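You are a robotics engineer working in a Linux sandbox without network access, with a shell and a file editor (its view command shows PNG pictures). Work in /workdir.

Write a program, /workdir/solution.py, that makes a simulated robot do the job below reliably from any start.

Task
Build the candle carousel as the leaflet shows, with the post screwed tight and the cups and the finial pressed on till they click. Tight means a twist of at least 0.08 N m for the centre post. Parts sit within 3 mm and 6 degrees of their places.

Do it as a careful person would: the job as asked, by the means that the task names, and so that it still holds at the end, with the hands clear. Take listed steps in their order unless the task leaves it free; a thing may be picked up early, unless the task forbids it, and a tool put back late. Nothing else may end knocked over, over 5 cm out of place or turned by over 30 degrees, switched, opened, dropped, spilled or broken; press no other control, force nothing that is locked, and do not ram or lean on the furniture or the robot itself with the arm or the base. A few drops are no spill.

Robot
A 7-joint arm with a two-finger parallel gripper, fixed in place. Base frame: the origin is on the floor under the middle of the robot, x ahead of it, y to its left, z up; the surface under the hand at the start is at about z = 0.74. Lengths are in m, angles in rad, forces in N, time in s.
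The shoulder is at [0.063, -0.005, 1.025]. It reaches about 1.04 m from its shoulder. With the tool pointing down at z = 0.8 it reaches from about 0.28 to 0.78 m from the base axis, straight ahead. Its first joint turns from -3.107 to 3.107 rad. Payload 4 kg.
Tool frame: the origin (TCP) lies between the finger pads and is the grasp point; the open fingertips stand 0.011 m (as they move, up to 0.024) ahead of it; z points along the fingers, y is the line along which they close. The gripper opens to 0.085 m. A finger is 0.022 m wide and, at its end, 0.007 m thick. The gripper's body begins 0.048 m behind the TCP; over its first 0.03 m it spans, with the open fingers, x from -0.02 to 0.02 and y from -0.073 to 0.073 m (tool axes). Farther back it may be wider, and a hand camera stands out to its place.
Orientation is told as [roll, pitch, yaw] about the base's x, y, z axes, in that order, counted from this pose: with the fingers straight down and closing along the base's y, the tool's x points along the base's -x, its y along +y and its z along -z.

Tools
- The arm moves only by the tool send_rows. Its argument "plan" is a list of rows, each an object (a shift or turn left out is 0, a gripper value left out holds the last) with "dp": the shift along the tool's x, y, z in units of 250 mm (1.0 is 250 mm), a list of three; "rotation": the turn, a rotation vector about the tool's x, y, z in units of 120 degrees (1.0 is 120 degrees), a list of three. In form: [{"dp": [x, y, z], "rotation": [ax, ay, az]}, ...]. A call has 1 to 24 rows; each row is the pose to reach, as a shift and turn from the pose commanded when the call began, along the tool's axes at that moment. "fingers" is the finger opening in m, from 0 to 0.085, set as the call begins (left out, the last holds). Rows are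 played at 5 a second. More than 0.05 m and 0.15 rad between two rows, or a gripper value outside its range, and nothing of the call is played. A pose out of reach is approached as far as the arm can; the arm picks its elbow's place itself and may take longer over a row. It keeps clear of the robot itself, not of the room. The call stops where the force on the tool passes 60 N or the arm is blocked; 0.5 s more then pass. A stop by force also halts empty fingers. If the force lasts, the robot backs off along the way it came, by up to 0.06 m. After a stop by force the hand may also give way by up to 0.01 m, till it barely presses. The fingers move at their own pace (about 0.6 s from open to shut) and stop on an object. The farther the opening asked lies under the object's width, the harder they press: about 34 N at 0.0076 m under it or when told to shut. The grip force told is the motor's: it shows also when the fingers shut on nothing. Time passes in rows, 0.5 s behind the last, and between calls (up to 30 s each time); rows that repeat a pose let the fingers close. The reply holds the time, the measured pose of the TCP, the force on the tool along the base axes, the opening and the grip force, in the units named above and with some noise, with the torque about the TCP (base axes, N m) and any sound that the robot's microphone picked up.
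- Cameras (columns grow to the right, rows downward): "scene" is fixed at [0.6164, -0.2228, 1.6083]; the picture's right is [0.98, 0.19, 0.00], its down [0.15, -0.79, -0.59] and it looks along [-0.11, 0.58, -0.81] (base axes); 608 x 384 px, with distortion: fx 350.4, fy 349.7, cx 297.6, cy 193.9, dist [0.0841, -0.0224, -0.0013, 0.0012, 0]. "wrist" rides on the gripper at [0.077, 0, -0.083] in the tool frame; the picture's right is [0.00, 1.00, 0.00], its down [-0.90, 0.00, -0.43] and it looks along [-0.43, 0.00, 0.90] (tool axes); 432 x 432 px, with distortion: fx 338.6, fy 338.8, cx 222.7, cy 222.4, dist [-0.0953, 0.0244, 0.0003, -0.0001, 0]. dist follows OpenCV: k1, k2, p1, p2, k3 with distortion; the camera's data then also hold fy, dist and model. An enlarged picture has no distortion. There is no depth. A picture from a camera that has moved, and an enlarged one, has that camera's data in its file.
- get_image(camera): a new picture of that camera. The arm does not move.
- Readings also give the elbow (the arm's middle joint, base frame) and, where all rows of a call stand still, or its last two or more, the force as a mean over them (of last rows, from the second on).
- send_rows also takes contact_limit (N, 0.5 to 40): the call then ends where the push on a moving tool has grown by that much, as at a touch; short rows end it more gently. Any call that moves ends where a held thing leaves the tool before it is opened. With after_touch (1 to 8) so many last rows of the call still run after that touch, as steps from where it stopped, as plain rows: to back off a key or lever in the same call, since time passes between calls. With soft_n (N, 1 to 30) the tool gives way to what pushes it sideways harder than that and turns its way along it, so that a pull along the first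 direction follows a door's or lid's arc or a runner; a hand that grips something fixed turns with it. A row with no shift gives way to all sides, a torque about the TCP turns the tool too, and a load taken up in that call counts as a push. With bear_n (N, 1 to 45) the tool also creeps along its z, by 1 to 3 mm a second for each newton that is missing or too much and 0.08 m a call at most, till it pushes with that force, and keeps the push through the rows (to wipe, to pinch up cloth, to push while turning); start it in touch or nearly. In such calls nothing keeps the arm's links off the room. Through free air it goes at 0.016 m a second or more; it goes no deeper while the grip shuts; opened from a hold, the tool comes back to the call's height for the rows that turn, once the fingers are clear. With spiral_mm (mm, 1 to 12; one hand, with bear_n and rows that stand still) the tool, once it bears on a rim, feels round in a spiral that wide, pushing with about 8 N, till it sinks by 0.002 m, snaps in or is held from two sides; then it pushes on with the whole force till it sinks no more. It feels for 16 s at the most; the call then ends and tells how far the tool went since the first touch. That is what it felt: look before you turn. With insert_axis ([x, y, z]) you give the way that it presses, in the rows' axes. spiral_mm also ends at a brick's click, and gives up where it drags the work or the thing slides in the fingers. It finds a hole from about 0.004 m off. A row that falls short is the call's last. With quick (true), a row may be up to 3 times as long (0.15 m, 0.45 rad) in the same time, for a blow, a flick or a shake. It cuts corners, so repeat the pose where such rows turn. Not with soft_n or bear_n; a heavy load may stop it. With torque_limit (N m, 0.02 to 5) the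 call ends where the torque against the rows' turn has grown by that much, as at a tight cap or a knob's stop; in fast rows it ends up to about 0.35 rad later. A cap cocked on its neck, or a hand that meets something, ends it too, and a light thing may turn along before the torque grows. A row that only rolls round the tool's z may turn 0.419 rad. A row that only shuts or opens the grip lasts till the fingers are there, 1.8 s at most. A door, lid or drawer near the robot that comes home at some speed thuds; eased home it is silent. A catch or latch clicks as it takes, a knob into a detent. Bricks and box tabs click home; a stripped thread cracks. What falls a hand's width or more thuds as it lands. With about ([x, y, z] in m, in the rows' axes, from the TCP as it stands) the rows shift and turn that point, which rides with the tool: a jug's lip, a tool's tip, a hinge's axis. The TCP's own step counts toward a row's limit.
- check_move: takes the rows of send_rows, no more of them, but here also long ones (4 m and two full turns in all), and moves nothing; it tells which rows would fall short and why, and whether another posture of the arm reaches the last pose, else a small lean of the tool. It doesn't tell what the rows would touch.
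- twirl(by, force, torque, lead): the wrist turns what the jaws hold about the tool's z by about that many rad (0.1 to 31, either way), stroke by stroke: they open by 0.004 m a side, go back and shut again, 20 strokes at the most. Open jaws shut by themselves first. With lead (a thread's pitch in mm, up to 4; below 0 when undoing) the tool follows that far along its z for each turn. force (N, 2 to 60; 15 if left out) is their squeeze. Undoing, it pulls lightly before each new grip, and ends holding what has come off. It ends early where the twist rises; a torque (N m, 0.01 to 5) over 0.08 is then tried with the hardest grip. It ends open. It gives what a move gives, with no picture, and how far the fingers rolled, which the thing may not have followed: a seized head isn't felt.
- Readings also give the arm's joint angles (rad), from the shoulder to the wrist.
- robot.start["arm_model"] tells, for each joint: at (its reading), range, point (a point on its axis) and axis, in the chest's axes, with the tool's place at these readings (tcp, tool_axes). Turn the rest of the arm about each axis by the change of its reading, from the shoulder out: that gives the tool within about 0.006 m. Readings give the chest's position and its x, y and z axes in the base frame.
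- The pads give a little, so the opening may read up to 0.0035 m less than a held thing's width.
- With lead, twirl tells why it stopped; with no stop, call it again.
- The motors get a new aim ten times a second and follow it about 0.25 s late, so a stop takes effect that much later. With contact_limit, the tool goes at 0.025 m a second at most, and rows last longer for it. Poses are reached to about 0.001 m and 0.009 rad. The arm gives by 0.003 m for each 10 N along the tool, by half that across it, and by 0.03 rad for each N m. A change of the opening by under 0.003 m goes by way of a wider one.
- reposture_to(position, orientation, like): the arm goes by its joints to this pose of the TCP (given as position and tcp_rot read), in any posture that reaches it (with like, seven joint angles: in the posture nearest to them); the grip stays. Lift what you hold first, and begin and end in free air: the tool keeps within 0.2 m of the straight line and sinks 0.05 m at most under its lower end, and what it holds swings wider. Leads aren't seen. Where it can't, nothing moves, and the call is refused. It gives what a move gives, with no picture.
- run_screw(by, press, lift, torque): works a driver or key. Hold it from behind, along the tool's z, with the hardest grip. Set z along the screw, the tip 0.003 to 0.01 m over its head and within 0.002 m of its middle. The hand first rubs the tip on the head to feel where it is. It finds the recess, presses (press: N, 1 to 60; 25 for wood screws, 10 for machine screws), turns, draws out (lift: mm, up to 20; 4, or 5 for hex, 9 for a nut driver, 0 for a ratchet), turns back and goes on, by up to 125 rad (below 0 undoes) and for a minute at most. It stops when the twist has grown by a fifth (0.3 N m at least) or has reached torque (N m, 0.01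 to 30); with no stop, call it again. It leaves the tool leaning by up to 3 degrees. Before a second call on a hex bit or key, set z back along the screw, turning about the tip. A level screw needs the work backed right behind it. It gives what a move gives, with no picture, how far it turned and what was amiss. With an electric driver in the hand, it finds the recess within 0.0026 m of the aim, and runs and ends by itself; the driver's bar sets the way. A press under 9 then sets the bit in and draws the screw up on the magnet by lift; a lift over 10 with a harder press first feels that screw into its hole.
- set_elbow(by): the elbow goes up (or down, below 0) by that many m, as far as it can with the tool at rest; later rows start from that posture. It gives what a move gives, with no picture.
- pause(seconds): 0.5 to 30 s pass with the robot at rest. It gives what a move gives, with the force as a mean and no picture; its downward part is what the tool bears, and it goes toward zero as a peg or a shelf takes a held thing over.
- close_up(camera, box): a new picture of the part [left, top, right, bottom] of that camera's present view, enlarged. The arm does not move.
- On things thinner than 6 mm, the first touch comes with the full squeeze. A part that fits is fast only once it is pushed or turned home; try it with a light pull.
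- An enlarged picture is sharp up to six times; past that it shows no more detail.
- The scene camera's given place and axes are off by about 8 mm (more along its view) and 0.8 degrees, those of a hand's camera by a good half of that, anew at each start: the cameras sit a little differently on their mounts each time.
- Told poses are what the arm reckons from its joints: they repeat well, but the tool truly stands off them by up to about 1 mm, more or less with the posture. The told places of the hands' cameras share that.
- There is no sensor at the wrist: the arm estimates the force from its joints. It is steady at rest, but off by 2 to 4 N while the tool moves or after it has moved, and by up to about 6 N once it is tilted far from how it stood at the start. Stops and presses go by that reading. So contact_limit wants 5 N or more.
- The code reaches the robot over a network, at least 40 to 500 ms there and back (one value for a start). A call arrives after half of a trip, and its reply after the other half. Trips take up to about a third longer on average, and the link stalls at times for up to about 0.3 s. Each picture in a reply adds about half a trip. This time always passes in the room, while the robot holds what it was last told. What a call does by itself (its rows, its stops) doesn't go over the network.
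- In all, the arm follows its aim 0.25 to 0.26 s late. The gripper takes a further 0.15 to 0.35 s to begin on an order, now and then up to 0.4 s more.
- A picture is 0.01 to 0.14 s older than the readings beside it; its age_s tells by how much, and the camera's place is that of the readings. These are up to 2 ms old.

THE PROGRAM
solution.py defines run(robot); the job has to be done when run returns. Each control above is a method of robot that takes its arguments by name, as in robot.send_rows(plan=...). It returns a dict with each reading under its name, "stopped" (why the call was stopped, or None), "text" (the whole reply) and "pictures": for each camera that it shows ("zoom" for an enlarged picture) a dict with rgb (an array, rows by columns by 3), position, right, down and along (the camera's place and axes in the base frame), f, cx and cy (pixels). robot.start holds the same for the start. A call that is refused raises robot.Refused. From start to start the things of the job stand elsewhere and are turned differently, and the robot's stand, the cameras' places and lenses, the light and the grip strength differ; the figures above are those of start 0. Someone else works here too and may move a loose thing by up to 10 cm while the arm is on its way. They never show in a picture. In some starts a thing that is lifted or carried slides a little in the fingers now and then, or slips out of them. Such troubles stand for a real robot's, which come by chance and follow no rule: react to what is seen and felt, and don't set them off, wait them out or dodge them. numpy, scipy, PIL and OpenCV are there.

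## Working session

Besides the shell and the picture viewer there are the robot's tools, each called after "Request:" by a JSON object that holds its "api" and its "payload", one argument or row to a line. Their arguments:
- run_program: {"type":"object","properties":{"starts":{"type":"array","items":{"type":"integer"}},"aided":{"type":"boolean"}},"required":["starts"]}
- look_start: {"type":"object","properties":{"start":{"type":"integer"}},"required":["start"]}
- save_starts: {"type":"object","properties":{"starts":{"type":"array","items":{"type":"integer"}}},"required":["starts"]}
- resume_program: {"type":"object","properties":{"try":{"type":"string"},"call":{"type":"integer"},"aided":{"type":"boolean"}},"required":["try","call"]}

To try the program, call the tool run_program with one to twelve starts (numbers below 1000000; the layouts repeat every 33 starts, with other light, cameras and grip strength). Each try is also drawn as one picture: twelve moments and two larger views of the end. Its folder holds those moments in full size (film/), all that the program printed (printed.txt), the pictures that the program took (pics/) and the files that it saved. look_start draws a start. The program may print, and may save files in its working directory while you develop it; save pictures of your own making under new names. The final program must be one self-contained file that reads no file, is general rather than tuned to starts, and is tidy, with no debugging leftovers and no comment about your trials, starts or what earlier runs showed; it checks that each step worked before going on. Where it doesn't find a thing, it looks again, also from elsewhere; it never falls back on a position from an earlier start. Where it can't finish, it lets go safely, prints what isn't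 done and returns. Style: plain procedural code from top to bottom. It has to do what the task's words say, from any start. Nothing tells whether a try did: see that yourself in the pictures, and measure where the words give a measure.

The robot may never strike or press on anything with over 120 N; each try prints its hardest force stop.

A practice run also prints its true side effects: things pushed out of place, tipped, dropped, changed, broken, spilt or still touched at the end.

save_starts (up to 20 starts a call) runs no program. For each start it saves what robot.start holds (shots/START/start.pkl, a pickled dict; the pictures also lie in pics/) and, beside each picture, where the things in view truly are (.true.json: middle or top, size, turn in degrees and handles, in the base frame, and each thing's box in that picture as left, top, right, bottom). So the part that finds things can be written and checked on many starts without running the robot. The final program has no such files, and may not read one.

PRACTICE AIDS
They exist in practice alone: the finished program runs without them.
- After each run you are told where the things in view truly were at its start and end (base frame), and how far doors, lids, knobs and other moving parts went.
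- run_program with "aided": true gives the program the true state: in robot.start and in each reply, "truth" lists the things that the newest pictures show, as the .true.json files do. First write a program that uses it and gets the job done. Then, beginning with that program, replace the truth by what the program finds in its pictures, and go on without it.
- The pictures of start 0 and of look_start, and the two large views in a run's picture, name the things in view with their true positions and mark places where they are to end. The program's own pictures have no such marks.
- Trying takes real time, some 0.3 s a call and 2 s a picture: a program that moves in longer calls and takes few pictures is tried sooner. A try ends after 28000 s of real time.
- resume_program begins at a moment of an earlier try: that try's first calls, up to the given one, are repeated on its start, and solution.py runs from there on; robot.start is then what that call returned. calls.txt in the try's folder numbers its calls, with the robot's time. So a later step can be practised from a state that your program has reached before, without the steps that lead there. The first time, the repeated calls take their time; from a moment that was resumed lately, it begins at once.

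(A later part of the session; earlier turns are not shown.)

```bash
cd /workdir && sed -n 1,330p dev/src/5_build.py
```

```text
# ---------------------------------------------------------------- picking up

def seat_of(kind, slot):
    """A part as it is to sit on what has been built so far."""
    foot = built('foot')[0]
    p, R = foot['p'], turn(UP * (yaw_of(foot['R']) + THIRD / 2))
    if kind == 'cup':
        p = p + foot['R'] @ level(slot * THIRD) * PEG_CIRCLE
    elif kind == 'tealight':
        p = built('cup')[slot]['p']
    elif kind in ('finial', 'drop'):
        fan = built('fan')[0]
        p = fan['p'] + fan['R'] @ (0.042 * UP if kind == 'finial' else RING_CIRCLE * level(slot * THIRD) + 0.01 * UP)
    return dict(new_thing(kind, (p[0], p[1], foot['p'][2] + PARTS[kind]['seat']), R), slot=slot)


def rating(p, R, opening, points, rise, spare=0.0):
    """How good a pose is to come down to: room for the hand, and a wrist far from its stops."""
    roll = max(abs(wrist_roll(p + height * UP, R, spare)) for height in (0, rise))
    if roll > 2.55 or p[2] + hand_corners(R, opening)[2:, ..., 2].min() < TABLE + 0.012:
        return -1.0
    room = min(clearance(p + height * UP, R, opening, points) for height in (0, rise / 2, rise))
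    change = abs(wrap(heading_of(R) - heading_of(world['R'])))
    return min(room, 0.016) - 0.1 * (room < 0.0005) - 0.0005 * roll - 0.0007 * change


def best_placing(held, slot, spare=0.0):
    """The best tool pose that has a held part on its seat, as (rating, p, R)."""
    seat, part = seat_of(held['kind'], slot), PARTS[held['kind']]
    points = obstacles()
    distance = apart(points.T, seat['p'])
    points = points[(distance > part['width'] / 2 + 0.005) & (distance < 0.45)]
    count = 3 if held['kind'] == 'fan' else 24
    poses = [turn(UP * k * 2 * np.pi / count) @ seat['R'] @ held['R'].T for k in range(count)]
    poses = [(seat['p'] - R @ held['p'], R) for R in poses]
    return max(((rating(p, R, part['gape'], points, part['travel'] + 0.02, spare), p, R) for p, R in poses),
               key=lambda choice: choice[0])


def surroundings(thing):
    """Points on what the hand has to keep clear of at a loose part."""
    points = [obstacles(thing), world['bumps']]
    if floor_of(thing) < TABLE + 0.004:
        unknown = np.vstack([clutter(0), thing.get('beside', np.zeros((0, 3)))])
        points += [unknown + 0.012 * UP, unknown + 0.034 * UP]
    points = np.vstack(points)
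    distance = apart(points.T, thing['p'])
    own = 0 if fallen(thing) else PARTS[thing['kind']]['width'] / 2 + 0.006
    return points[(distance > own) & (distance < 0.4) & (points[:, 2] > floor_of(thing) + 0.003)]


def new_grip(p, R, width, gape, merit, direct=True):
    """A way to take a part; direct if the part can be built in from it."""
    return dict(p=p, R=R, width=width, gape=gape, merit=merit, direct=direct)


def way_up(thing):
    """The direction from which the hand comes onto a part."""
    return thing['R'][:, 2] if 0.1 < slant_of(thing['R']) and not fallen(thing) else UP


def grip_pose(thing, heading, tilt):
    """The tool pose that takes a standing part, its axis running across the pads from their low corner."""
    part, R = PARTS[thing['kind']], shortest_turn(UP, way_up(thing)) @ hand_axes(heading, tilt)
    aside = np.clip(-0.015 * tilt, -0.006, 0.006)
    height = part['tips'] + (0.011 - abs(aside)) * abs(np.sin(tilt))
    return point_on(thing, height) - R @ (aside, 0, fingertip(part['width'])), R


def standing_grips(thing, slot, points):
    """Grips on a standing part from which it can be built in; the hand is tilted only if it has to be."""
    part, best = PARTS[thing['kind']], -1.0
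    for tilt in (0, 0.15, 0.3, 0.45, 0.6, -0.2, 0.75):
        penalty = abs(tilt) * (0.04 if thing['kind'] == 'post' else 0.012)
        if best > 0.012 - penalty:
            continue
        poses = [grip_pose(thing, heading_of(world['R']) + k * np.pi / 12, tilt) for k in range(24)]
        choices = [(rating(p, R, part['gape'], points, 0.06), p, R) for p, R in poses]
        for merit, p, R in sorted(choices, key=lambda choice: -choice[0])[:8 if thing['kind'] == 'fan' else 1]:
            merit = min(merit, best_placing(in_hand(thing, p, R), slot, 0.013)[0]) - penalty
            best = max(best, merit)
            yield new_grip(p, R, part['width'], part['gape'], merit)


def low_place(thing, R, height, width):
    """The TCP that has a point of a lying part's axis best on the pads, and how firm that is.

    The fingertips keep off what the part lies on and, as far as they can, off its lower end.
    """
    aside, depth = np.mgrid[-0.007:0.0071:0.001, 0.002:0.012:0.0005].reshape(2, -1)
    places = point_on(thing, height) - np.c_[aside, 0 * aside, fingertip(width) - depth] @ R.T
    tips = places[:, None] + hand_corners(R, width)[0].reshape(-1, 3)
    over_floor = tips[..., 2].min(1) - max(floor_of(thing), TABLE) - 0.0012
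    over_end = ((tips - thing['p']) @ thing['R'][:, 2]).min(1) - (0.048 if thing['kind'] == 'drop' else 0.001)
    firmness = np.minimum(np.minimum(depth, 0.011 - np.abs(aside)), 0.006) + 10 * np.minimum(over_floor, 0)
    best = np.argmax(firmness + (0.2 if thing['kind'] == 'drop' else 1) * np.minimum(over_end, 0))
    return places[best], firmness[best]


def pinch_on(thing, p, R):
    """The height on a part's axis at which a tool pose has the pads."""
    return (p + 0.016 * R[:, 2] - thing['p']) @ thing['R'][:, 2]


def cant_of(held):
    """The hand's tilt at which a part in it stands upright."""
    return np.arctan2(held['R'][0, 2], -held['R'][2, 2])


def fallen_grips(thing, slot, points):
    """Grips on a part that has fallen over: best such as get it upright, else such as only move it."""
    kind, part, axis = thing['kind'], PARTS[thing['kind']], thing['R'][:, 2]
    holds = [(0, height, width) for height, width in part['holds']]
    if part['height'] < 0.07 and abs(axis[2]) < 0.2:
        holds.append((np.pi / 2, part['height'] / 2, part['height']))
    headings = np.arctan2(axis[1], axis[0]) + np.arange(0, 6.2, np.pi / 6 if axis[2] < -0.99 else np.pi)
    for number, (across, height, width) in enumerate(holds):
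        for R in (hand_axes(heading + across, tilt) for heading in headings for tilt in np.linspace(-0.7, 1, 11)):
            p, firmness = low_place(thing, R, height, width)
            merit = min(rating(p, R, width + 0.012, points, 0.06), 0.008) + 2 * firmness
            held = in_hand(thing, p, R)
            cant, useful = cant_of(held), number == 0 and merit > -0.5
            direct = useful and abs(cant) < (1.3 if kind == 'drop' else 0.3) and best_placing(held, slot, 0.013)[0] > 0
            if direct or useful and kind != 'drop' and -0.76 < cant < 1:
                merit -= 0.004 * abs(cant)
            else:
                merit -= 0.02 + 0.003 * number + 0.004 * (4 * abs(cant) if axis[2] < -0.5 else abs(R[2, 0]))
            yield new_grip(p, R, width, width + 0.012, merit, direct)


def best_grip(thing, slot):
    grips = (fallen_grips if fallen(thing) else standing_grips)(thing, slot, surroundings(thing))
    return max(grips, key=lambda grip: grip['merit'])


def come_over(thing, slot, height):
    """Brings the open hand to a height over a part, set for the best grip, and gives that grip."""
    grip, way = best_grip(thing, slot), way_up(thing)
    p, R = grip['p'], grip['R']
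    dev_log('  grip', grip['merit'], 'roll', wrist_roll(p, R), 'tilt', np.arcsin(R[2, 0]), grip['width'], grip['direct'])  #D
    if grip['merit'] < -0.5:
        raise Mishap(f'the {thing["kind"]} is out of reach')
    over = p + way * ((surface(thing) @ way).max() - ((p + hand_corners(R, grip['gape'])[0]) @ way).min())
    if height > 0.03 or not lined_up(over, R):
        travel(over + max(height, 0.04) * way, R, fingers=grip['gape'])
    if height < 0.04:
        move(*leaned(over + height * way, R, over + height * way))
    return grip


def remeasure(thing, view, slack, rise=0.00005):
    """A part's fit near where it was, at the same height unless it may rise."""
    sway = 0.02 if floor_of(thing) > TABLE + 0.004 or slant_of(thing['R']) > 0.02 else 0.002
    return refine(thing, [view], [slack, slack, rise, sway, sway, 0.05], pivot=PARTS[thing['kind']]['tips'],
                  reach=0.0015 + slack / 2, others=all_but(thing))


def reach_for(thing, slot):
    """Brings the fingers round a part, looking at it on the way; gives the grip, or None on a doubt."""
    kind = thing['kind']
    if way_up(thing) is UP and not fallen(thing):
        come_over(thing, slot, 0.063)
        view = look()
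        poses = [(thing['p'][2] - TABLE, R) for R in attitudes(kind, [0])]
        found = [fit for fit in find(kind, view, all_but(thing), poses) if apart(fit['p'], thing['p']) < 0.02]
        if not found:
            return None
        dev_show('wide', [view], found[:1], thing)  #D
        thing.update(found[0])
        note_cover([view])
    grip = come_over(thing, slot, 0.008)
    view = look(middle_of(thing), size_of(kind) + 0.008)
    fit = remeasure(thing, view, 0.003)
    free = remeasure(fit, view, 0.003, 0.01)
    dev_show('near', [view], [fit], thing)  #D
    dev_log('  free z', (free['p'][2] - fit['p'][2]) * 1e3, kind)  #D
    if fit['match'] < 0.55 or free['p'][2] - fit['p'][2] > 0.003 or free['match'] > fit['match'] + 0.25:
        return None
    pinch = pinch_on(thing, grip['p'], grip['R'])
    p, R, way = grip['p'] + point_on(fit, pinch) - point_on(thing, pinch), grip['R'], way_up(thing)
    thing.update(fit)
    over = way * ((world['p'] - p) @ way - 0.004)
    move(p + over, R)
    centre_over(p + over)
    shift(way * ((p - world['aim'][0]) @ way), 0.005, contact_limit=9)
    if (world['p'] - p) @ way > 0.0025:
        world['bumps'] = np.vstack([world['bumps'], world['p'] + hand_corners(R, grip['gape'])[0, :, 1::2].mean(1)])
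        dev_log('PRINT bump', (world['p'] - p) @ way)  #D
        shift(over)
        return None
    return grip


def close_on(thing, width, gape):
    """Shuts the fingers on a part that is between them, and measures how it sits in them."""
    if not -0.004 < set_fingers(width - 0.006 if thing['kind'] == 'tealight' else 0.0) - width < 0.002:
        set_fingers(gape)
        raise Mishap(f'the fingers missed the {thing["kind"]}')
    view = look(middle_of(thing), size_of(thing['kind']) + 0.006)
    fit = remeasure(thing, view, 0.001)
    dev_show('gripped', [view], [fit], thing)  #D
    world['loose'] = [other for other in world['loose'] if other is not thing]
    held = in_hand(fit if fit['match'] > 0.5 else thing, world['p'], world['R'])
    world['held'] = dict(new_thing(held['kind'], held['p'], held['R']), width=width, gape=gape, home=thing)
    dev_log('  held', world['held']['p'] * 1e3, world['held']['R'][:, 2])  #D


def free_spots():
    """The roomiest places on the table that are handy to reach."""
    bare = (world['cover'] == 1).astype(np.uint8)
    spots = table_grid()[::4, ::4].reshape(-1, 3)
    room = 0.01 * cv2.distanceTransform(bare, cv2.DIST_L2, 3)[::4, ::4].ravel()
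    handy = np.abs(apart(spots.T, SHOULDER) - 0.5) < 0.14
    points = obstacles()
    merits = [min(free, apart(points.T, spot).min(), 0.11) - 0.04 * apart(spot, world['p'])
              for spot, free in zip(spots[handy], room[handy])]
    return spots[handy][np.argsort(merits)[-8:]]


def resting_places(held):
    """Ways to set a held part down, as (rating, p, R): upright if it can be, else laid ready for a new grip."""
    kind, cant, home = held['kind'], cant_of(held), held['home']
    endwise = abs(held['R'][1, 2]) > 0.5
    lying = [0.0] if endwise else [wrap(cant - PARTS[kind]['lying']), wrap(cant + PARTS[kind]['lying'])]
    upright = [] if endwise or kind == 'drop' else [cant]
    places = [(spot, tilt) for spot in free_spots() for tilt in upright + lying if abs(tilt) < 1.1]
    if slant_of(home['R']) < 0.1:
        places.append((np.r_[home['p'][:2], floor_of(home)], cant))
    for spot, tilt in places:
        points = surroundings(new_thing(kind, spot))
        for R in (hand_axes(k * np.pi / 6, tilt) for k in range(12)):
            part = carried(held, np.zeros(3), R)
            p = spot - np.r_[middle_of(part)[:2], floor_of(part)]
            merit = rating(p, R, held['gape'], points, 0.06)
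            if fallen(part):
                next_axes = hand_axes(np.arctan2(-part['R'][1, 2], -part['R'][0, 2]), 0.95)
                next_place = spot + 0.012 * UP - 0.018 * next_axes[:, 2]
                merit += 0.03 * rating(next_place, next_axes, held['gape'], points, 0.06, 0.02) - 0.03
            yield merit, p, R


def set_down():
    """Sets the held part down gently, and gives it as a loose thing."""
    merit, p, R = max(resting_places(world['held']), key=lambda choice: choice[0], default=(-1, None, None))
    dev_log('PRINT set down', merit, p, R is not None and np.arcsin(R[2, 0]))  #D
    if merit < -0.5:
        R = world['held']['home']['R'] @ world['held']['R'].T
        p = world['held']['home']['p'] - R @ world['held']['p']
    travel(p + 0.04 * UP, R)
    before = floor_of(held_part()[0])
    measure_held()
    centre_over(p)
    shift((p[2] - world['aim'][0][2] + before - floor_of(held_part()[0])) * UP, 0.003, contact_limit=7)
    part = let_go()
    thing = dict(new_thing(part['kind'], part['p'], part['R']), sure=False)
    world['loose'].append(thing)
    lift(surface(thing)[:, 2].max() + 0.05 - world['p'][2])
    return thing


def fetch(kind, slot):
    """Takes and lifts a part of the kind; one that has fallen over is set down handily first, if need be."""
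    things = [thing for thing in world['loose'] if thing['kind'] == kind]
    if not things:
        raise Mishap(f'no {kind} is to be seen')
    thing = max(things, key=lambda thing: best_grip(thing, slot)['merit'] if thing['sure'] else 1)
    for _ in range(6):
        if not thing['sure']:
            examine(thing)
        grip = reach_for(thing, slot)
        if grip is None:
            thing['sure'] = False
            continue
        close_on(thing, grip['width'], grip['gape'])
        shift(0.04 * way_up(thing), 0.01 if floor_of(thing) > TABLE + 0.004 else 0.02)
        if grip['direct']:
            return
        measure_held()
        thing = set_down()
    raise Mishap(f'the {kind} cannot be taken')


# ---------------------------------------------------------------- building in

def measure_held():
    """Looks how the part sits in the fingers now, and tells whether it could be made out.

    One picture tells its distance poorly, so a small shift is taken for a slide straight down.
    """
    part = held_part()[0]
    kind, pivot = part['kind'], pinch_on(part, world['p'], world['R'])
    view = look(middle_of(part) - 0.004 * UP, size_of(kind) + 0.014)
    axes, reach = hand_axes(heading_of(world['R']), 0), max(0.002, size_of(kind) / 15)
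    guesses = [nudged(part, -down * UP, swing * axes[:, 1], pivot)
               for swing in (0, -0.15, 0.15, -0.3, 0.3) for down in (0, 0.004, 0.008, 0.013, -0.005)]
    fit = best_fit(guesses, [view], [0.003, 0.0003, 0.005, 0.01, 0.1, 0.1], axes, pivot, reach)
    dev_show('in hand', [view], [fit], part)  #D
    aside = (point_on(fit, pivot) - point_on(part, pivot)) * (1, 1, 0)
    if np.linalg.norm(aside) < (0.003 if kind == 'post' else 0.002):
        fit = dict(refine(nudged(fit, -aside), [view], [1e-6, 0.0003, 0.005, 0.01, 0.1, 0.1], axes, pivot, 0.002),
                   match=fit['match'])
        dev_show('locked', [view], [fit], part)  #D
    twist = np.linalg.norm(turn_vector(part['R'].T @ fit['R'])) if kind == 'fan' else slant_of(part['R'].T @ fit['R'])
    if fit['match'] > 0.45 and (np.linalg.norm(fit['p'] - part['p']) > 0.001 or twist > 0.035):
        world['held'] = in_hand(fit, world['p'], world['R'])
        dev_slid(fit, part, pivot)  #D
    return fit['match'] > 0.45


def fit_fan(view, fan, sway):
    return refine(fan, [view], [0.0005, 0.0005, 0.0002, sway, sway, 0.2], pivot=0.0205, reach=0.005,
                  others=built('finial') + built('drop') + held_part())


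def set_fan(p, R):
    """Notes the fan's pose, and moves the finial and the hung drops along."""
    built('fan')[0].update(p=p, R=R)
    for thing in built('finial') + built('drop'):
        thing.update(seat_of(thing['kind'], thing['slot']))


def find_fan():
    """Looks from above which way the fan stands on its needle, and in which rings the drops hang."""
    fan = built('fan')[0]
    for view in views_round(fan['p'], 0.12, 0.26):
        brass, teal = colour_evidence('fan', view, held_part()), colour_evidence('drop', view, held_part())
        guesses = [dict(fan, R=turn(UP * yaw)) for yaw in np.radians(np.arange(0, 120, 5))]
        guesses = sorted(guesses, key=lambda guess: -best_overlap(guess, view, brass, 0)[0])[:4]
        fit = max((fit_fan(view, guess, 0.05) for guess in guesses), key=lambda fit: fit['match'])
        dev_show('find fan', [view], [fit], fan)  #D
```

```bash
cd /workdir && sed -n 330,620p dev/src/5_build.py; cat dev/src/6_main.py
```

```text
        dev_show('find fan', [view], [fit], fan)  #D
        if fit['match'] > 0.6:
            scores = []
            for k in range(3):
                set_fan(fit['p'], fit['R'] @ turn(UP * k * THIRD))
                scores.append(sum(best_overlap(drop, view, teal, 8)[0] for drop in built('drop')))
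            set_fan(fit['p'], fit['R'] @ turn(UP * np.argmax(scores) * THIRD))
            return
    raise Mishap('the fan is not to be seen on its needle')


def measure_fan():
    """Looks how the fan has turned and tipped on its needle."""
    fan = built('fan')[0]
    view = look(fan['p'], 0.11)
    guesses = [nudged(fan, twist=UP * yaw) for yaw in (0, -0.08, 0.08)]
    fit = max((fit_fan(view, guess, 0.05) for guess in guesses), key=lambda fit: fit['match'])
    dev_show('fan', [view], [fit], fan)  #D
    if fit['match'] > 0.6:
        set_fan(fit['p'], fit['R'])
    else:
        find_fan()


def measure_seat(kind, slot):
    """Looks at the part that the held one is to sit on."""
    if kind in ('finial', 'drop'):
        measure_fan()
        return
    base = built('cup')[slot] if kind == 'tealight' else built('foot')[0]
    view = look(middle_of(base), size_of(base['kind']) + 0.015)
    guesses = [base] + [nudged(base, 0.004 * level(k * np.pi / 3)) for k in range(6) if kind == 'tealight']
    fit = refit_level(guesses, view, all_but(base))
    dev_show('seat', [view], [fit], base)  #D
    if fit['match'] < 0.45:
        raise Mishap('the carousel is not where it was')
    base.update(p=np.r_[fit['p'][:2], base['p'][2]], R=turn(UP * yaw_of(fit['R'])))


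def hover(kind, slot, height):
    """Brings the held part to a height over its first touch with the seat."""
    merit, p, R = best_placing(world['held'], slot)
    dev_log('  placing', merit, 'roll', wrist_roll(p, R), 'tilt', np.arcsin(R[2, 0]))  #D
    if merit < -0.5:
        raise BadGrip(f'the {kind} cannot be built in as it is held')
    p = p + PARTS[kind]['travel'] * UP
    if height > 0.03 or not lined_up(p, R):
        travel(p + 0.04 * UP, R)
    if height < 0.03:
        move(p + height * UP, R, 0.015)


def line_up(kind, slot):
    """Brings the held part just over its seat, looking at both on the way down, and gives the seat."""
    for height in (0.04, 0.010):
        hover(kind, slot, height)
        if not measure_held():
            raise BadGrip(f'the {kind} has shifted too far in the fingers')
        measure_seat(kind, slot)
    hover(kind, slot, 0.004)
    seat = seat_of(kind, slot)
    centre_over(seat['p'], world['held']['p'])
    return seat


def gap_over(seat):
    return held_part()[0]['p'][2] - seat['p'][2]


def lower(seat, beyond, limit, step=0.002):
    """Lowers the held part toward a little beyond its seat, till the force rises by the limit."""
    reading = shift(-(gap_over(seat) + beyond) * UP, step, contact_limit=limit)
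    dev_log('  lowered: gap', gap_over(seat) * 1e3, 'off', (held_part()[0]['p'] - seat['p'])[:2] * 1e3, 'F', reading['ft_force'])  #D
    return reading


def feel_in(force):
    """Lets the arm feel round for the hole."""
    down = (-UP @ world['aim'][1]).tolist()
    return play([world['aim']] * 2, bear_n=force, spiral_mm=3, insert_axis=down)


def let_go():
    """Opens the fingers round the held part, and gives the part as it stood."""
    part = held_part()[0]
    world['held'] = None
    set_fingers(part['gape'])
    return part


def press_on(seat, search):
    """Presses a cup or the finial on till it clicks."""
    lower(seat, 0.006, 15, 0.001)
    if search and not world['fast'] and gap_over(seat) > 0.005:
        shift(0.010 * UP)
        feel_in(16)
    if seat['kind'] == 'finial' and not world['fast'] and gap_over(seat) < 0.005:
        lower(seat, 0.005, 10, 0.001)
    return world['fast'] or seat['kind'] == 'cup' and gap_over(seat) < 0.005


def press_home(seat):
    """Presses on a cup's floor with the shut fingertips, which also sets it level."""
    R = world['aim'][1]
    tips = np.array([np.clip(-0.03 * R[2, 0], -0.005, 0.005), 0, fingertip(0.0)])
    p = seat['p'] + 0.016 * UP - R @ tips
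    set_fingers(0.0)
    move(p + 0.012 * UP, R, 0.015)
    shift(-0.03 * UP, 0.0015, contact_limit=22)
    if not world['fast']:
        shift(-0.01 * UP, 0.001, contact_limit=12)
    dev_log('  thumb', (world['p'] - p) * 1e3, world['reading']['ft_force'], world['fast'])  #D
    lift(0.06, fingers=0.025)
    set_fingers(PARTS['cup']['gape'])
    if not world['fast']:
        world['astray'] = True
        raise Mishap('the cup does not click')


def set_in(seat, search):
    """Lowers a tealight into its cup, or the fan onto the needle."""
    lower(seat, 0.001, 6)
    if 0.002 < gap_over(seat) < PARTS[seat['kind']]['travel'] - 0.003:
        lower(seat, 0.001, 8)
    elif search and gap_over(seat) > 0.002:
        feel_in(9)
    return gap_over(seat) < 0.003


def hang_in(seat, _search):
    """Lowers a drop into its ring, and steers the ring to midway between two tealights."""
    for depth in (0.0, 0.022):
        if depth and shift(-depth * UP, 0.003, contact_limit=6)['stopped']:
            return False
        view = look(seat['p'] + 0.045 * UP, 0.04)
        fit = fit_fan(view, built('fan')[0], 0.02)
        dev_show('ring', [view], [fit], built('fan')[0])  #D
        if fit['match'] < 0.45:
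            return False
        set_fan(fit['p'], fit['R'])
        seat = seat_of('drop', seat['slot'])
        dev_log('  ring off', (held_part()[0]['p'] - seat['p'])[:2] * 1e3)  #D
        if apart(held_part()[0]['p'], seat['p']) > 0.003:
            return False
        centre_over(seat['p'], world['held']['p'])
    steer_fan()
    tips = world['p'][2] + hand_corners(world['R'], PARTS['drop']['gape'])[0, ..., 2].min()
    short = np.clip(PARTS['drop']['travel'] - (tips - held_part()[0]['p'][2]), 0, 0.008)
    lower(seat, -short, 6, 0.003)
    return gap_over(seat) < short + 0.003


def steer_fan():
    """Turns the fan, by the drop that is held in one of its rings, to stand as the leaflet shows."""
    wanted = seat_of('fan', 0)
    spoke = (held_part()[0]['p'] - wanted['p']) * (1, 1, 0)
    angle = wrap(yaw_of(wanted['R']) - np.arctan2(spoke[1], spoke[0]), THIRD)
    dev_log('  steer', np.degrees(angle))  #D
    if abs(angle) > 0.015:
        p, R = world['aim']
        shares = np.linspace(0, 1, 3 + int(abs(angle) / 0.04))[1:]
        play([(p + turn(UP * angle * s) @ spoke - spoke, R) for s in shares], contact_limit=8)
        fan = built('fan')[0]
        set_fan(fan['p'], turn(UP * angle) @ fan['R'])


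def screw_in(seat, search):
    """Stands the post on the stud, takes it along the tool's axis if it is not, and screws it tight."""
    lower(seat, 0.0, 6)
    if search and gap_over(seat) > 0.007:
        feel_in(9)
    if gap_over(seat) > 0.007:
        return False
    held = world['held']
    if np.hypot(*held['p'][:2]) > 0.0015 or held['R'][2, 2] > -np.cos(0.02):
        regrip_post(seat)
    for _ in range(6):
        reading = note(world['robot'].twirl(by=31, force=15, torque=0.12, lead=1.0))
        if 'torque asked' in (reading['stopped'] or ''):
            world['fast'] = True
            return True
    let_go()
    world['astray'] = True
    raise Mishap('the post does not come tight')


def regrip_post(seat):
    post = let_go()
    heading = heading_of(world['R'])
    move(*grip_pose(seat, heading, 0), contact_limit=9)
    view = look(middle_of(post), 0.08)
    fit = refine(post, [view], [0.0003, 0.0003, 0.001, 0.1, 0.1, 0.01], pivot=0.004, reach=0.008)
    dev_show('standing post', [view], [fit], post)  #D
    post = dict(seat, p=np.r_[seat['p'][:2], fit['p'][2]])
    p, R = grip_pose(post, heading, 0)
    move(p, R)
    centre_over(p)
    close_on(fit, post['width'], post['gape'])


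def seen_on(seat, views, highest=0.003):
    """The part as the first of the views shows it on its seat, or None if none of them does."""
    kind = seat['kind']
    guesses = [nudged(seat, height * UP) for height in (0, -0.002, 0.002, -0.005, 0.005, 0.008)]
    others = [thing for thing in world['built'] if thing is not seat]
    sag = 0.007 if kind == 'drop' else 0.003
    for view in views:
        fit = best_fit(guesses, [view], [0.002, 0.002, 0.002, 0.03, 0.03, 0.1], reach=max(0.002, size_of(kind) / 15),
                       others=others)
        fit['score'] = best_overlap(fit, view, colour_evidence(kind, view, []), 0)[0]
        dev_show('seated', [view], [fit], seat)  #D
        if (fit['match'] > 0.6 and fit['score'] > 0.15 and apart(middle_of(fit), seat['p']) < 0.003
                and -sag < fit['p'][2] - seat['p'][2] < max(sag, highest)):
            return fit
    return None


def views_of(thing):
    """Pictures of a thing: from here, then from other sides, each taken only when it is asked for."""
    size = size_of(thing['kind'])
    yield look(middle_of(thing), size + 0.012)
    yield from views_round(middle_of(thing), size + 0.012, 0.18 + size)


def check_seated(seat):
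    """Looks whether a part sits, and then counts it as built."""
    fit = seen_on(seat, views_of(seat), 0.0015 if seat['kind'] in ('post', 'cup') else 0.0025)
    if not fit or slant_of(fit['R']) > 0.1:
        world['astray'] = True
        raise Mishap(f'the {seat["kind"]} does not sit in its place')
    world['built'].append(dict(seat, R=fit['R']) if seat['kind'] == 'fan' else seat)


def build_in(kind, slot):
    """Fetches a part, puts it in its place and checks that it sits."""
    world['fast'] = False
    if not world['held']:
        fetch(kind, slot)
    part = PARTS[kind]
    put_in = {'post': screw_in, 'cup': press_on, 'finial': press_on, 'drop': hang_in}.get(kind, set_in)
    for attempt in range(4):
        seat = line_up(kind, slot)
        world['fast'] = False
        if put_in(seat, attempt > 0):
            break
        dev_log('PRINT retry', kind)  #D
        shift((part['travel'] + 0.02 - gap_over(seat)) * UP, 0.005)
    else:
        raise BadGrip(f'the {kind} does not go in')
    if kind == 'fan':
        seat['R'] = held_part()[0]['R']
    let_go()
    lift(part['height'] - part['tips'] + 0.03)
    if kind == 'cup':
        press_home(seat)
    check_seated(seat_of(kind, slot) if kind == 'drop' else seat)


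def draw_foot_near():
    """Slides the foot a little toward the robot, by a peg, if the post could not be screwed in upright."""
    foot = built('foot')[0]
    excess = apart(foot['p'], SHOULDER) - 0.675
    if excess < 0.01:
        return
    inward = bearing(foot['p']) + np.pi
    points = obstacles(foot)
    ways = [level(inward + angle) * min(excess / np.cos(angle), 0.045) for angle in (0, 0.3, -0.3, 0.6, -0.6)]
    way = max(ways, key=lambda way: min(apart(points.T, foot['p'] + way).min(), 0.105))
    spokes = [foot['R'] @ level(slot * THIRD) for slot in range(3)]
    p = foot['p'] + PEG_CIRCLE * max(spokes, key=lambda spoke: spoke @ way) + (0.017 + fingertip(0.008)) * UP
    R = hand_axes(bearing(p) + np.pi / 2, 0)
    travel(p + 0.04 * UP, R, fingers=0.03)
    move(p + 0.012 * UP, R)
    if not move(p, R, 0.003, contact_limit=9)['stopped'] and set_fingers(0.0) > 0.004:
        shift(way, 0.004)
        foot['p'] = foot['p'] + way
    set_fingers(0.03)
    shift(0.04 * UP)
    find_carousel()
# ---------------------------------------------------------------- the job

def steps_left():
    return [(kind, slot) for kind in ORDER for slot in range(PARTS[kind]['count'])
            if slot not in [thing['slot'] for thing in built(kind)]]


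def search_seat():
    """Looks whether a part that went astray has come to rest on its own seat."""
    seat = seat_of(*steps_left()[0])
    fit = seen_on(seat, views_of(seat), 0.01)
    if fit and fit['p'][2] < seat['p'][2] + 0.0025 and (world['fast'] or seat['kind'] in ('tealight', 'fan', 'drop')):
        world['built'].append(seat)
    elif fit:
        world['loose'].append(fit)


def take_stock():
    """Lifts the hand clear and finds out where everything stands."""
    if not world['held']:
        set_fingers(max(world['reading']['width'], 0.02))
    lift(max(TABLE + 0.3 - world['p'][2], 0.03), 0.03)
    if world['built']:
        find_carousel()
    if built('fan'):
        find_fan()
    if world['held']:
        return
    stale = len(world['loose'])
    if world['astray']:
        search_seat()
    world.update(loose=world['loose'][stale:], astray=False)
    survey()
    if not world['built']:
        calibrate()
    if not built('post'):
        draw_foot_near()


def inspect():
    """Looks the finished carousel over; a drop is hung anew if the fan stands askew."""
    for _ in range(3):
        find_fan()
        for thing in built('drop') + built('finial') + built('tealight'):
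            if not seen_on(thing, views_of(thing)):
                world.update(built=[other for other in world['built'] if other is not thing], astray=True)
                raise Mishap(f'a {thing["kind"]} has left its place')
        fan = built('fan')[0]
        askew = abs(wrap(yaw_of(fan['R']) - yaw_of(seat_of('fan', 0)['R']), THIRD))
        dev_log('FINAL', np.degrees(askew), np.degrees(slant_of(fan['R'])))  #D
        if askew < 0.03 and slant_of(fan['R']) < 0.022:
            return
        drop = min(built('drop'), key=lambda drop: drop['p'] @ fan['R'][:, 2])
        world['built'] = [other for other in world['built'] if other is not drop]
        world['loose'].append(dict(drop, sure=False))
        build_in('drop', drop['slot'])


def withdraw():
    """Leaves the hand empty and clear of everything."""
    try:
        if world['held']:
            set_down()
    except (Mishap, world['robot'].Refused) as mishap:
        print(f'While setting the part down: {mishap}')
    lift(max(TABLE + 0.33 - world['p'][2], 0.02), 0.03)


def run(robot):
    world.clear()
    world.update({'robot': robot, 'first pictures': robot.start['pictures'], 'skins': {}, 'lens error': np.zeros(6),
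                  'leaflet': None, 'cover': np.zeros(table_grid().shape[:2], int), 'bumps': np.zeros((0, 3)),
                  'built': [], 'loose': [], 'empty spots': [], 'held': None, 'astray': False, 'fast': False})
    world['reading error'] = robot.start['position'] - tool_pose(make_view(robot.start['pictures']['wrist']))[0]
    note(robot.start)
    work(robot)  #D
def work(robot):  #D
    problem = None
    for _ in range(MOST_MISHAPS):
        try:
            if isinstance(problem, BadGrip) and world['held']:
                set_down()
            take_stock()
            for kind, slot in steps_left():
                dev_step(kind, slot)  #D
                build_in(kind, slot)
            dev_step('end', 0)  #D
            inspect()
            problem = None
            break
        except (Mishap, robot.Refused) as mishap:
            print(f'Trying again: {mishap}')
            problem = mishap
            dev_save('mishap', look(), [])  #D
    withdraw()
    if problem:
        left = ', '.join(f'{kind} {slot + 1}' for kind, slot in steps_left()) or 'the last check'
        print(f'Not done: {left}; {problem}.')
    else:
        print('The carousel is built.')
```

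```bash
cd /workdir && cat dev/build.py dev/slip.py dev/ed.py dev/s.sh dev/l.sh dev/off.py dev/resume.py; ls dev; sed -n 138,192p dev/src/2_vision.py
```

```text
import sys,glob,re
mode=sys.argv[1] if len(sys.argv)>1 else 'dev'
s='\n\n\n'.join(open(f).read().strip('\n') for f in sorted(glob.glob('dev/src/*.py')))+'\n'
if mode=='final': s=''.join(l for l in s.splitlines(True) if not l.rstrip().endswith('#D'))
else: s+='\n\n'+open('dev/devlog.py').read()
for extra in sys.argv[2:]: s+='\n'+open(extra).read()
open('solution.py','w').write(s); compile(s,'solution.py','exec'); print(len(s.splitlines()),'lines')
# practice only: lets go of each kind of part once while it is carried
SLIP_KINDS=['post','cup','tealight','fan','finial','drop','drop']
_play=play
def play(poses, **options):
    held=world['held']
    if held and held['kind'] in SLIP_KINDS and len(poses)>5 and not options and apart(poses[0][0],poses[-1][0])>0.08 and not held['home'].get('beside',np.zeros(0)).ndim==2:
        rng=np.random.default_rng(int(world['reading']['clock']*1000))
        SLIP_KINDS.remove(held['kind'])
        k=int(rng.integers(1,len(poses)-2))
        _play(poses[:k]); world['held']=None
        dev_log('PRINT FORCED SLIP',held['kind'],k,len(poses))
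        _play(poses[k:k+4],fingers=held['width']+0.012)
        world['held']=held; lose_part()
    return _play(poses, **options)
H='dev/src/1_head.py'; V='dev/src/2_vision.py'; M='dev/src/3_motion.py'; S='dev/src/4_survey.py'; B='dev/src/5_build.py'
def sub(f,a,b):
    s=open(f).read(); assert s.count(a)==1,(f,a,s.count(a)); open(f,'w').write(s.replace(a,b))
def fn(f,name,new):
    import re
    s=open(f).read(); m=re.search(r'^def %s\(.*?(?=^\S|\Z)'%name,s,re.S|re.M); assert m,name
    m=re.compile(r'^def %s\(.*?\n(?=\n\n\S|\s*\Z)'%name,re.S|re.M).search(s)
    rest=s[m.end():] if new else s[m.end():].lstrip('\n')
    open(f,'w').write(s[:m.start()]+new.lstrip('\n')+rest)
Z='dev/src/6_main.py'
#!/bin/bash
for d in runs/$(printf %03d $1)_start${2:-*}; do echo "== $d"; grep -E "PRINT|SLID|NOT|>>" $d/log.txt | grep -v -E ">> heard: snap w|row [0-9]+: touch w|touch \| heard: snap w|snap \| stopped in row [0-9]+: touch|fingers rolled" | sed -E 's/ sc [0-9.]+ / /; s/np.float64//; s/ q \[.*//; s/Trying again: //' | cut -c1-230; done
#!/bin/bash
# l.sh run start from-regex to-regex
awk "/$3/{p=1} p{print} p&&/$4/{exit}" runs/$(printf %03d $1)_start$2/log.txt | grep -v -E "centred|free z|row [0-9]+: touch w| held \[" | awk '/examined/{if(++n%3) next} {print}' | sed -E 's/ q \[.*//; s/np.float64//g; s/ yaw [-0-9.]+//g; s/ sc 0.00//; s/ +/ /g; s/^\[[0-9]+ (c[0-9]+)\]/\1/' | cut -c1-170
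import sys,glob,pickle,json,time; sys.path.insert(0,'dev')
from mont import mont
for f in sorted(glob.glob('dev/src/*.py')): exec(compile(''.join('\n' if l.rstrip().endswith('#D') else l for l in open(f)),f,'exec'))
np.set_printoptions(precision=4,suppress=True,linewidth=170)
world.update({'skins':{},'lens error':np.zeros(6),'leaflet':None,'built':[],'loose':[],'held':None,'empty spots':[],'bumps':np.zeros((0,3)),'cover':np.zeros(table_grid().shape[:2],int)})
def load(pat):
    out=[pickle.load(open(f,'rb')) for f in sorted(glob.glob(pat))]
    for d in out:
        if d['rgb'].ndim<3: d['rgb']=cv2.imdecode(d['rgb'],1)
    return out
def V(p):
    if 'state' in p: world.update(p['state'])
    return hand_view(p,p['width'])
def pic(run,n): return load(f'runs/{run:03d}_*/v{n:03d}.pkl')[0]
def draw(view,things,others=()):
    im=view['rgb'][:,:,::-1].astype(np.uint8).copy()
    for t in things:
        X,_=visible_edges(t,view,others)
        for u in project(view,X@t['R'].T+t['p']): cv2.circle(im,tuple(np.round(u*16).astype(int)),6,(0,255,0),-1,cv2.LINE_AA,4)
    return im
def show(t): return f"{t['kind']} {t['p']} yaw {np.degrees(yaw_of(t['R'])):.1f} slant {np.degrees(slant_of(t['R'])):.1f} score {t.get('score',0):.2f} match {t.get('match',0):.2f}"
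# usage: resume.py statefile(pkl of picture or state) body.py  -> solution.py that loads the state and runs body(robot)
import sys,pickle,base64,zlib,subprocess,re
d=pickle.load(open(sys.argv[1],'rb')); st=d.get('state',d)
n=int(re.search(r'start(\d+)',sys.argv[1]).group(1))
if 'first pictures' not in st:
    import os,glob
    f=os.path.dirname(sys.argv[1])+'/first.pkl'
    st['first pictures']=pickle.load(open(f,'rb')) if os.path.exists(f) else pickle.load(open(f'shots/{n}/start.pkl','rb'))['pictures']
blob=base64.b64encode(zlib.compress(pickle.dumps(st))).decode()
open('tmp/res.py','w').write(open(sys.argv[2]).read()+f'''
def run(robot):
    import base64,zlib
    robot=DevRobot(robot)
    world.update({{'robot':robot,'skins':{{}},'cover':np.zeros(table_grid().shape[:2],int)}}); world.update(pickle.loads(zlib.decompress(base64.b64decode("{blob}"))))
    world.pop('aim',None); note(robot.start); body(robot)
''')
subprocess.run(['python3','dev/build.py','dev','tmp/res.py'])
build.py
cal.py
cal2.py
cal3.py
cal4.py
cal5.py
cal6.py
col.py
devlog.py
e1.py
e2.py
e3.py
e4.py
e5.py
e6.py
e7.py
ed.py
handpic.py
l.sh
lib0.py
mont.py
off.py
p.sh
pk.py
resume.py
s.sh
show.py
slip.py
src
src_v15
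src_v16
t1.py
t2.py
t3.py
tab.py
vis0.py
    """Which points the shape hides from the eye, all in the shape's frame."""
    rays = unit(eye - points)
    hidden = np.zeros(len(points), bool)
    steps = np.r_[np.geomspace(0.0004, 0.02, 20), np.arange(0.023, 0.2, 0.004)]
    for profile, offset in solids(shape):
        along = (points - offset)[:, None] + rays[:, None] * steps[:, None]
        radius, height = np.hypot(along[..., 0], along[..., 1]), along[..., 2]
        inside = np.zeros(radius.shape, bool)
        for (r0, h0), (r1, h1) in zip(profile, profile[1:]):
            if h0 != h1:
                wall = r0 + (r1 - r0) * (height - h0) / (h1 - h0) - 1e-5 * np.sign(h1 - h0)
                inside ^= ((h0 > height) != (h1 > height)) & (radius < wall)
        hidden |= inside.any(1)
    for plate in plates(shape):
        normal = unit(np.cross(plate[1] - plate[0], plate[3] - plate[0]))
        reach = (plate[0] - points) @ normal / (rays @ normal + 1e-12)
        hit = points + rays * reach[:, None]
        sides = [np.cross(b - a, hit - a) @ normal > 0 for a, b in zip(plate, np.roll(plate, -1, 0))]
        hidden |= (reach > 0.003) & np.all(sides, 0)
    return hidden


def hidden_by_hand(view, points):
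    p, R = view['tool']
    local, eye = (points - p) @ R, (view['p'] - p) @ R
    hidden = np.zeros(len(points), bool)
    for box in hand_boxes(view['opening'])[:4] + [(-0.001, 0.0003, -0.001), (0.001, 0.001, 0.001)]:
        for side in (1, -1):
            cuts = (box[:, None] * (1, side, 1) - local) / (eye - local + 1e-12)
            hidden |= np.maximum(cuts.min(0).max(1), 0) < np.minimum(cuts.max(0).min(1), 1)
    return hidden


def visible_edges(thing, view, others):
    """Edge points and tangents of a thing that the view should show, in the thing's frame."""
    shape, p, R = visible_shape(thing), thing['p'], thing['R']
    eye, step = (view['p'] - p) @ R, 5 * pixel_size(view, middle_of(thing))
    edges = [turned_edges(profile, eye - offset, step) + np.r_[offset, 0, 0, 0] for profile, offset in solids(shape)]
    for plate in plates(shape):
        for a, b in zip(plate, plate[1:]):
            points = line(a, b, 2 * step)
            edges.append(np.c_[points, np.tile(unit(b - a), (len(points), 1))])
    edges = np.vstack(edges)
    points = edges[:, :3] @ R.T + p
    pixels = project(view, points)
    keep = ((pixels > 4) & (pixels < np.array(view['rgb'].shape[1::-1]) - 5)).all(1)
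    keep &= ~hidden_by(shape, edges[:, :3], eye) & ~hidden_by_hand(view, points)
    for other in others:
        keep &= ~hidden_by(other['kind'], (points - other['p']) @ other['R'], (view['p'] - other['p']) @ other['R'])
    return edges[keep, :3], edges[keep, 3:]


def nearest_edges(image, pixels, normals, reach):
    """Distance along each normal to the likeliest edge in the image, and a weight for it."""
    steps = np.arange(-reach - 2, reach + 2.1, 0.5)
```

```bash
cd /workdir && cat dev/devlog.py; bash dev/s.sh 18 47; bash dev/s.sh 18 37; ls runs/018_start37 | head -30
```

```text
import pickle, time
np.set_printoptions(precision=2, suppress=True, linewidth=200)
DEV = dict(n=0, calls=0)
def dev_log(*a):
    s=' '.join(f'{x:.4f}' if isinstance(x, float) else str(x) for x in a)
    with open('log.txt','a') as f: f.write(f"[{world['reading']['clock']:.0f} c{DEV['calls']}] {s}\n")
def dev_reading(r):
    extra=[l for l in r['text'].split('\n') if not l.startswith(('clock','position','tcp_rot','ft_force','mean force','wrist_torque','width','grasp_force','joint','elbow','chest'))]
    if extra: dev_log('  >>', ' | '.join(extra).replace("the force on the tool changed by as much as was asked; the commanded pose now lies on the row's line, as far along as the tool got",'touch'), 'w', r['width'], 'g', r['grasp_force'], 'q', np.array(r['joint angles']))
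NAMES=dict(foot='carousel foot',fan='carousel fan',post='centre post',cup='brass cup',tealight='tealight',drop='hanging drop',finial='flame finial')
def dev_thing(t):
    s=f"{t['kind']} {np.round(t['p']*1e3,1)} yaw {np.degrees(yaw_of(t['R'])):.1f} slant {np.degrees(slant_of(t['R'])):.1f} sc {t.get('score',0):.2f} m {t.get('match',0):.2f}"
    T=[x for x in DEV.get('truth') or [] if x['name']==NAMES[t['kind']]]
    if T:
        x=min(T,key=lambda x:np.linalg.norm(x['centre']-middle_of(t))); s+=f" |T d {np.round((middle_of(t)-x['centre'])*1e3,1)} yaw {x['yaw']} tilt {x['tilt']}"
    return s
def dev_draw(view,things):
    im=view['rgb'][:,:,::-1].astype(np.uint8).copy()
    for t in things:
        X,_=visible_edges(t,view,[o for o in all_but(None)+held_part() if o['kind']!=t['kind'] or np.linalg.norm(o['p']-t['p'])>0.02])
        for u in project(view,X@t['R'].T+t['p']): cv2.circle(im,tuple(np.round(u*16).astype(int)),8,(0,255,0),-1,cv2.LINE_AA,4)
    return im
def dev_save(tag,view,things):
    cv2.imwrite(f"v{view['n']:03d}_{tag.replace(' ','_')}.jpg",dev_draw(view,things))
def dev_show(tag,views,fits,before=None):
    for v,f in zip(views,fits):
        dev_save(tag,v,[f]); DEV['truth']=v.get('truth')
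        d='' if before is None else f" moved {np.round((f['p']-before['p'])@hand_axes(heading_of(world['R']),0)*1e3,2)} {np.degrees(slant_of(before['R'].T@f['R'])):.1f}deg"
        dev_log(f"  v{v['n']}",tag,dev_thing(f)+d)
def dev_survey(views,low,high):
    dev_log('survey',low,high,'leaflet',world['leaflet'],'missing',missing())
    DEV['truth']=sum([v.get('truth') or [] for v in views],[])
    for t in world['loose']: dev_log('   ',dev_thing(t))
    for v in views: dev_save('survey',v,all_but(None))
def dev_state(): return {k:v for k,v in world.items() if k not in ('robot','skins','reading','first pictures')}
def dev_step(kind,slot):
    dev_log('STEP',kind,slot,'cpu',time.process_time(),'q',np.array(world['reading']['joint angles']))
    pickle.dump(dev_state(),open(f"state_{DEV['calls']}.pkl",'wb'))
_look=look
def look(*a):
    v=_look(*a); v['n']=DEV['n']; DEV['n']+=1; v['truth']=DEV['last'].get('truth')
    d=dict(DEV['last']['pictures']['zoom']); d.update(tp=world['p'],tR=world['R'],width=world['reading']['width'],truth=v['truth'],state={k:x for k,x in dev_state().items() if k!='cover'})
    d['rgb']=cv2.imencode('.png',d['rgb'])[1]
    pickle.dump(d,open(f"v{v['n']:03d}.pkl",'wb')); return v
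class DevRobot:
    def __init__(s,r): s.r=r; s.start=r.start; s.Refused=r.Refused
    def __getattr__(s,k):
        f=getattr(s.r,k)
        def g(**kw):
            DEV['calls']+=1; DEV['last']=f(**kw); return DEV['last']
        return g
_run=run; _print=print
def print(*a): _print(*a); dev_log('PRINT',*a)
def run(robot):
    pickle.dump(robot.start['pictures'],open('first.pkl','wb')); _run(DevRobot(robot))
def dev_truth(tag,kind,p):
    v=look(p,0.035); T=[x for x in v['truth'] or [] if x['name']==NAMES[kind]]; r=world['reading']
    x=min(T,key=lambda x:np.linalg.norm(x['centre']-p)) if T else None
    dev_save(tag,v,[]); dev_log(tag,'z',world['p'][2],'F',r['ft_force'],'rot',r['tcp_rot'],x and (x['centre'],x['tilt'],x['foot_top_z']))
def dev_slid(fit,part,pivot):
    d=(point_on(fit,pivot)-point_on(part,pivot)); A=hand_axes(heading_of(world['R']),0); r=np.degrees(turn_vector(fit['R']@part['R'].T))
    dev_log('  SLID' if np.linalg.norm(d)>0.002 or np.linalg.norm(r)>3 else '  adj',fit['kind'],d@A*1e3,r@A)
== runs/018_start47
[89 c49] PRINT FORCED SLIP post 4 8
[90 c50] PRINT the post slipped out of the fingers
[223 c108]   SLID post [-0.    0.09  1.11] [ 0.   -3.53  0.94]
[223 c108] PRINT set down -0.0154 [0.06 0.54 0.77] 0.1733
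[272 c130] PRINT set down 0.0149 [0.14 0.62 0.8 ] 0.9132
[276 c132]   SLID post [ 0.   -0.14 -2.5 ] [-0.03 -0.49 -0.13]
[465 c174] PRINT FORCED SLIP cup 12 20
[466 c175]   >> heard: thud w 0.0577 g 0.1000
[466 c175] PRINT the cup slipped out of the fingers
[578 c233] PRINT the cup does not click
[667 c279]   SLID cup [-0.   -0.13 -0.12] [ 0.18 -2.9   0.8 ]
[709 c302] PRINT the cup is not where it was
[818 c349] PRINT the cup is not where it was
[925 c392] PRINT the arm did not get where it was sent
[1016 c438] PRINT the arm did not get where it was sent
[1141 c496] PRINT bump 0.0048
[1182 c509] PRINT bump 0.0042
[1224 c522] PRINT bump 0.0052
[1265 c535] PRINT bump 0.0047
[1307 c548] PRINT bump 0.0049
[1309 c549] PRINT the cup cannot be taken
[1436 c607] PRINT bump 0.0044
[1479 c621] PRINT bump 0.0046
[1521 c634] PRINT bump 0.0040
[1564 c648] PRINT bump 0.0049
[1605 c662] PRINT bump 0.0070
[1606 c663] PRINT the cup cannot be taken
[1698 c709] PRINT the arm did not get where it was sent
[1778 c751] PRINT the arm did not get where it was sent
[1868 c797] PRINT the arm did not get where it was sent
[1929 c828] PRINT the cup is not where it was
[2015 c859] PRINT the cup is not where it was
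[2038 c861] PRINT Not done: cup 2, cup 3, tealight 1, tealight 2, tealight 3, fan 1, finial 1, drop 1, drop 2, drop 3; the cup is not where it was.
== runs/018_start37
[60 c30] PRINT FORCED SLIP post 1 9
[62 c31] PRINT the post slipped out of the fingers
[135 c64] PRINT set down 0.0154 [0.25 0.45 0.81] -0.6458
[338 c109] PRINT FORCED SLIP cup 4 11
[340 c110]   >> heard: thud w 0.0581 g 0.1000
[340 c110] PRINT the cup slipped out of the fingers
[561 c226] PRINT FORCED SLIP tealight 4 15
[562 c227]   >> heard: thud w 0.0499 g 0.1000
[562 c227] PRINT the tealight slipped out of the fingers
[707 c316] PRINT no tealight is to be seen
[786 c357] PRINT no tealight is to be seen
[868 c399] PRINT no tealight is to be seen
[951 c441] PRINT no tealight is to be seen
[1035 c483] PRINT no tealight is to be seen
[1119 c525] PRINT no tealight is to be seen
[1204 c567] PRINT no tealight is to be seen
[1287 c609] PRINT no tealight is to be seen
[1371 c651] PRINT no tealight is to be seen
[1451 c693] PRINT no tealight is to be seen
[1532 c735] PRINT no tealight is to be seen
[1536 c737] PRINT Not done: tealight 3, fan 1, finial 1, drop 1, drop 2, drop 3; no tealight is to be seen.
calls.txt
film
film.png
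first.pkl
log.txt
pics
printed.txt
solution.py
state_128.pkl
state_156.pkl
state_182.pkl
state_20.pkl
state_216.pkl
state_275.pkl
state_296.pkl
state_316.pkl
state_357.pkl
state_399.pkl
state_441.pkl
state_483.pkl
state_49.pkl
state_525.pkl
state_567.pkl
state_609.pkl
state_651.pkl
state_693.pkl
state_735.pkl
state_98.pkl
v000.pkl
v000_survey.jpg
```

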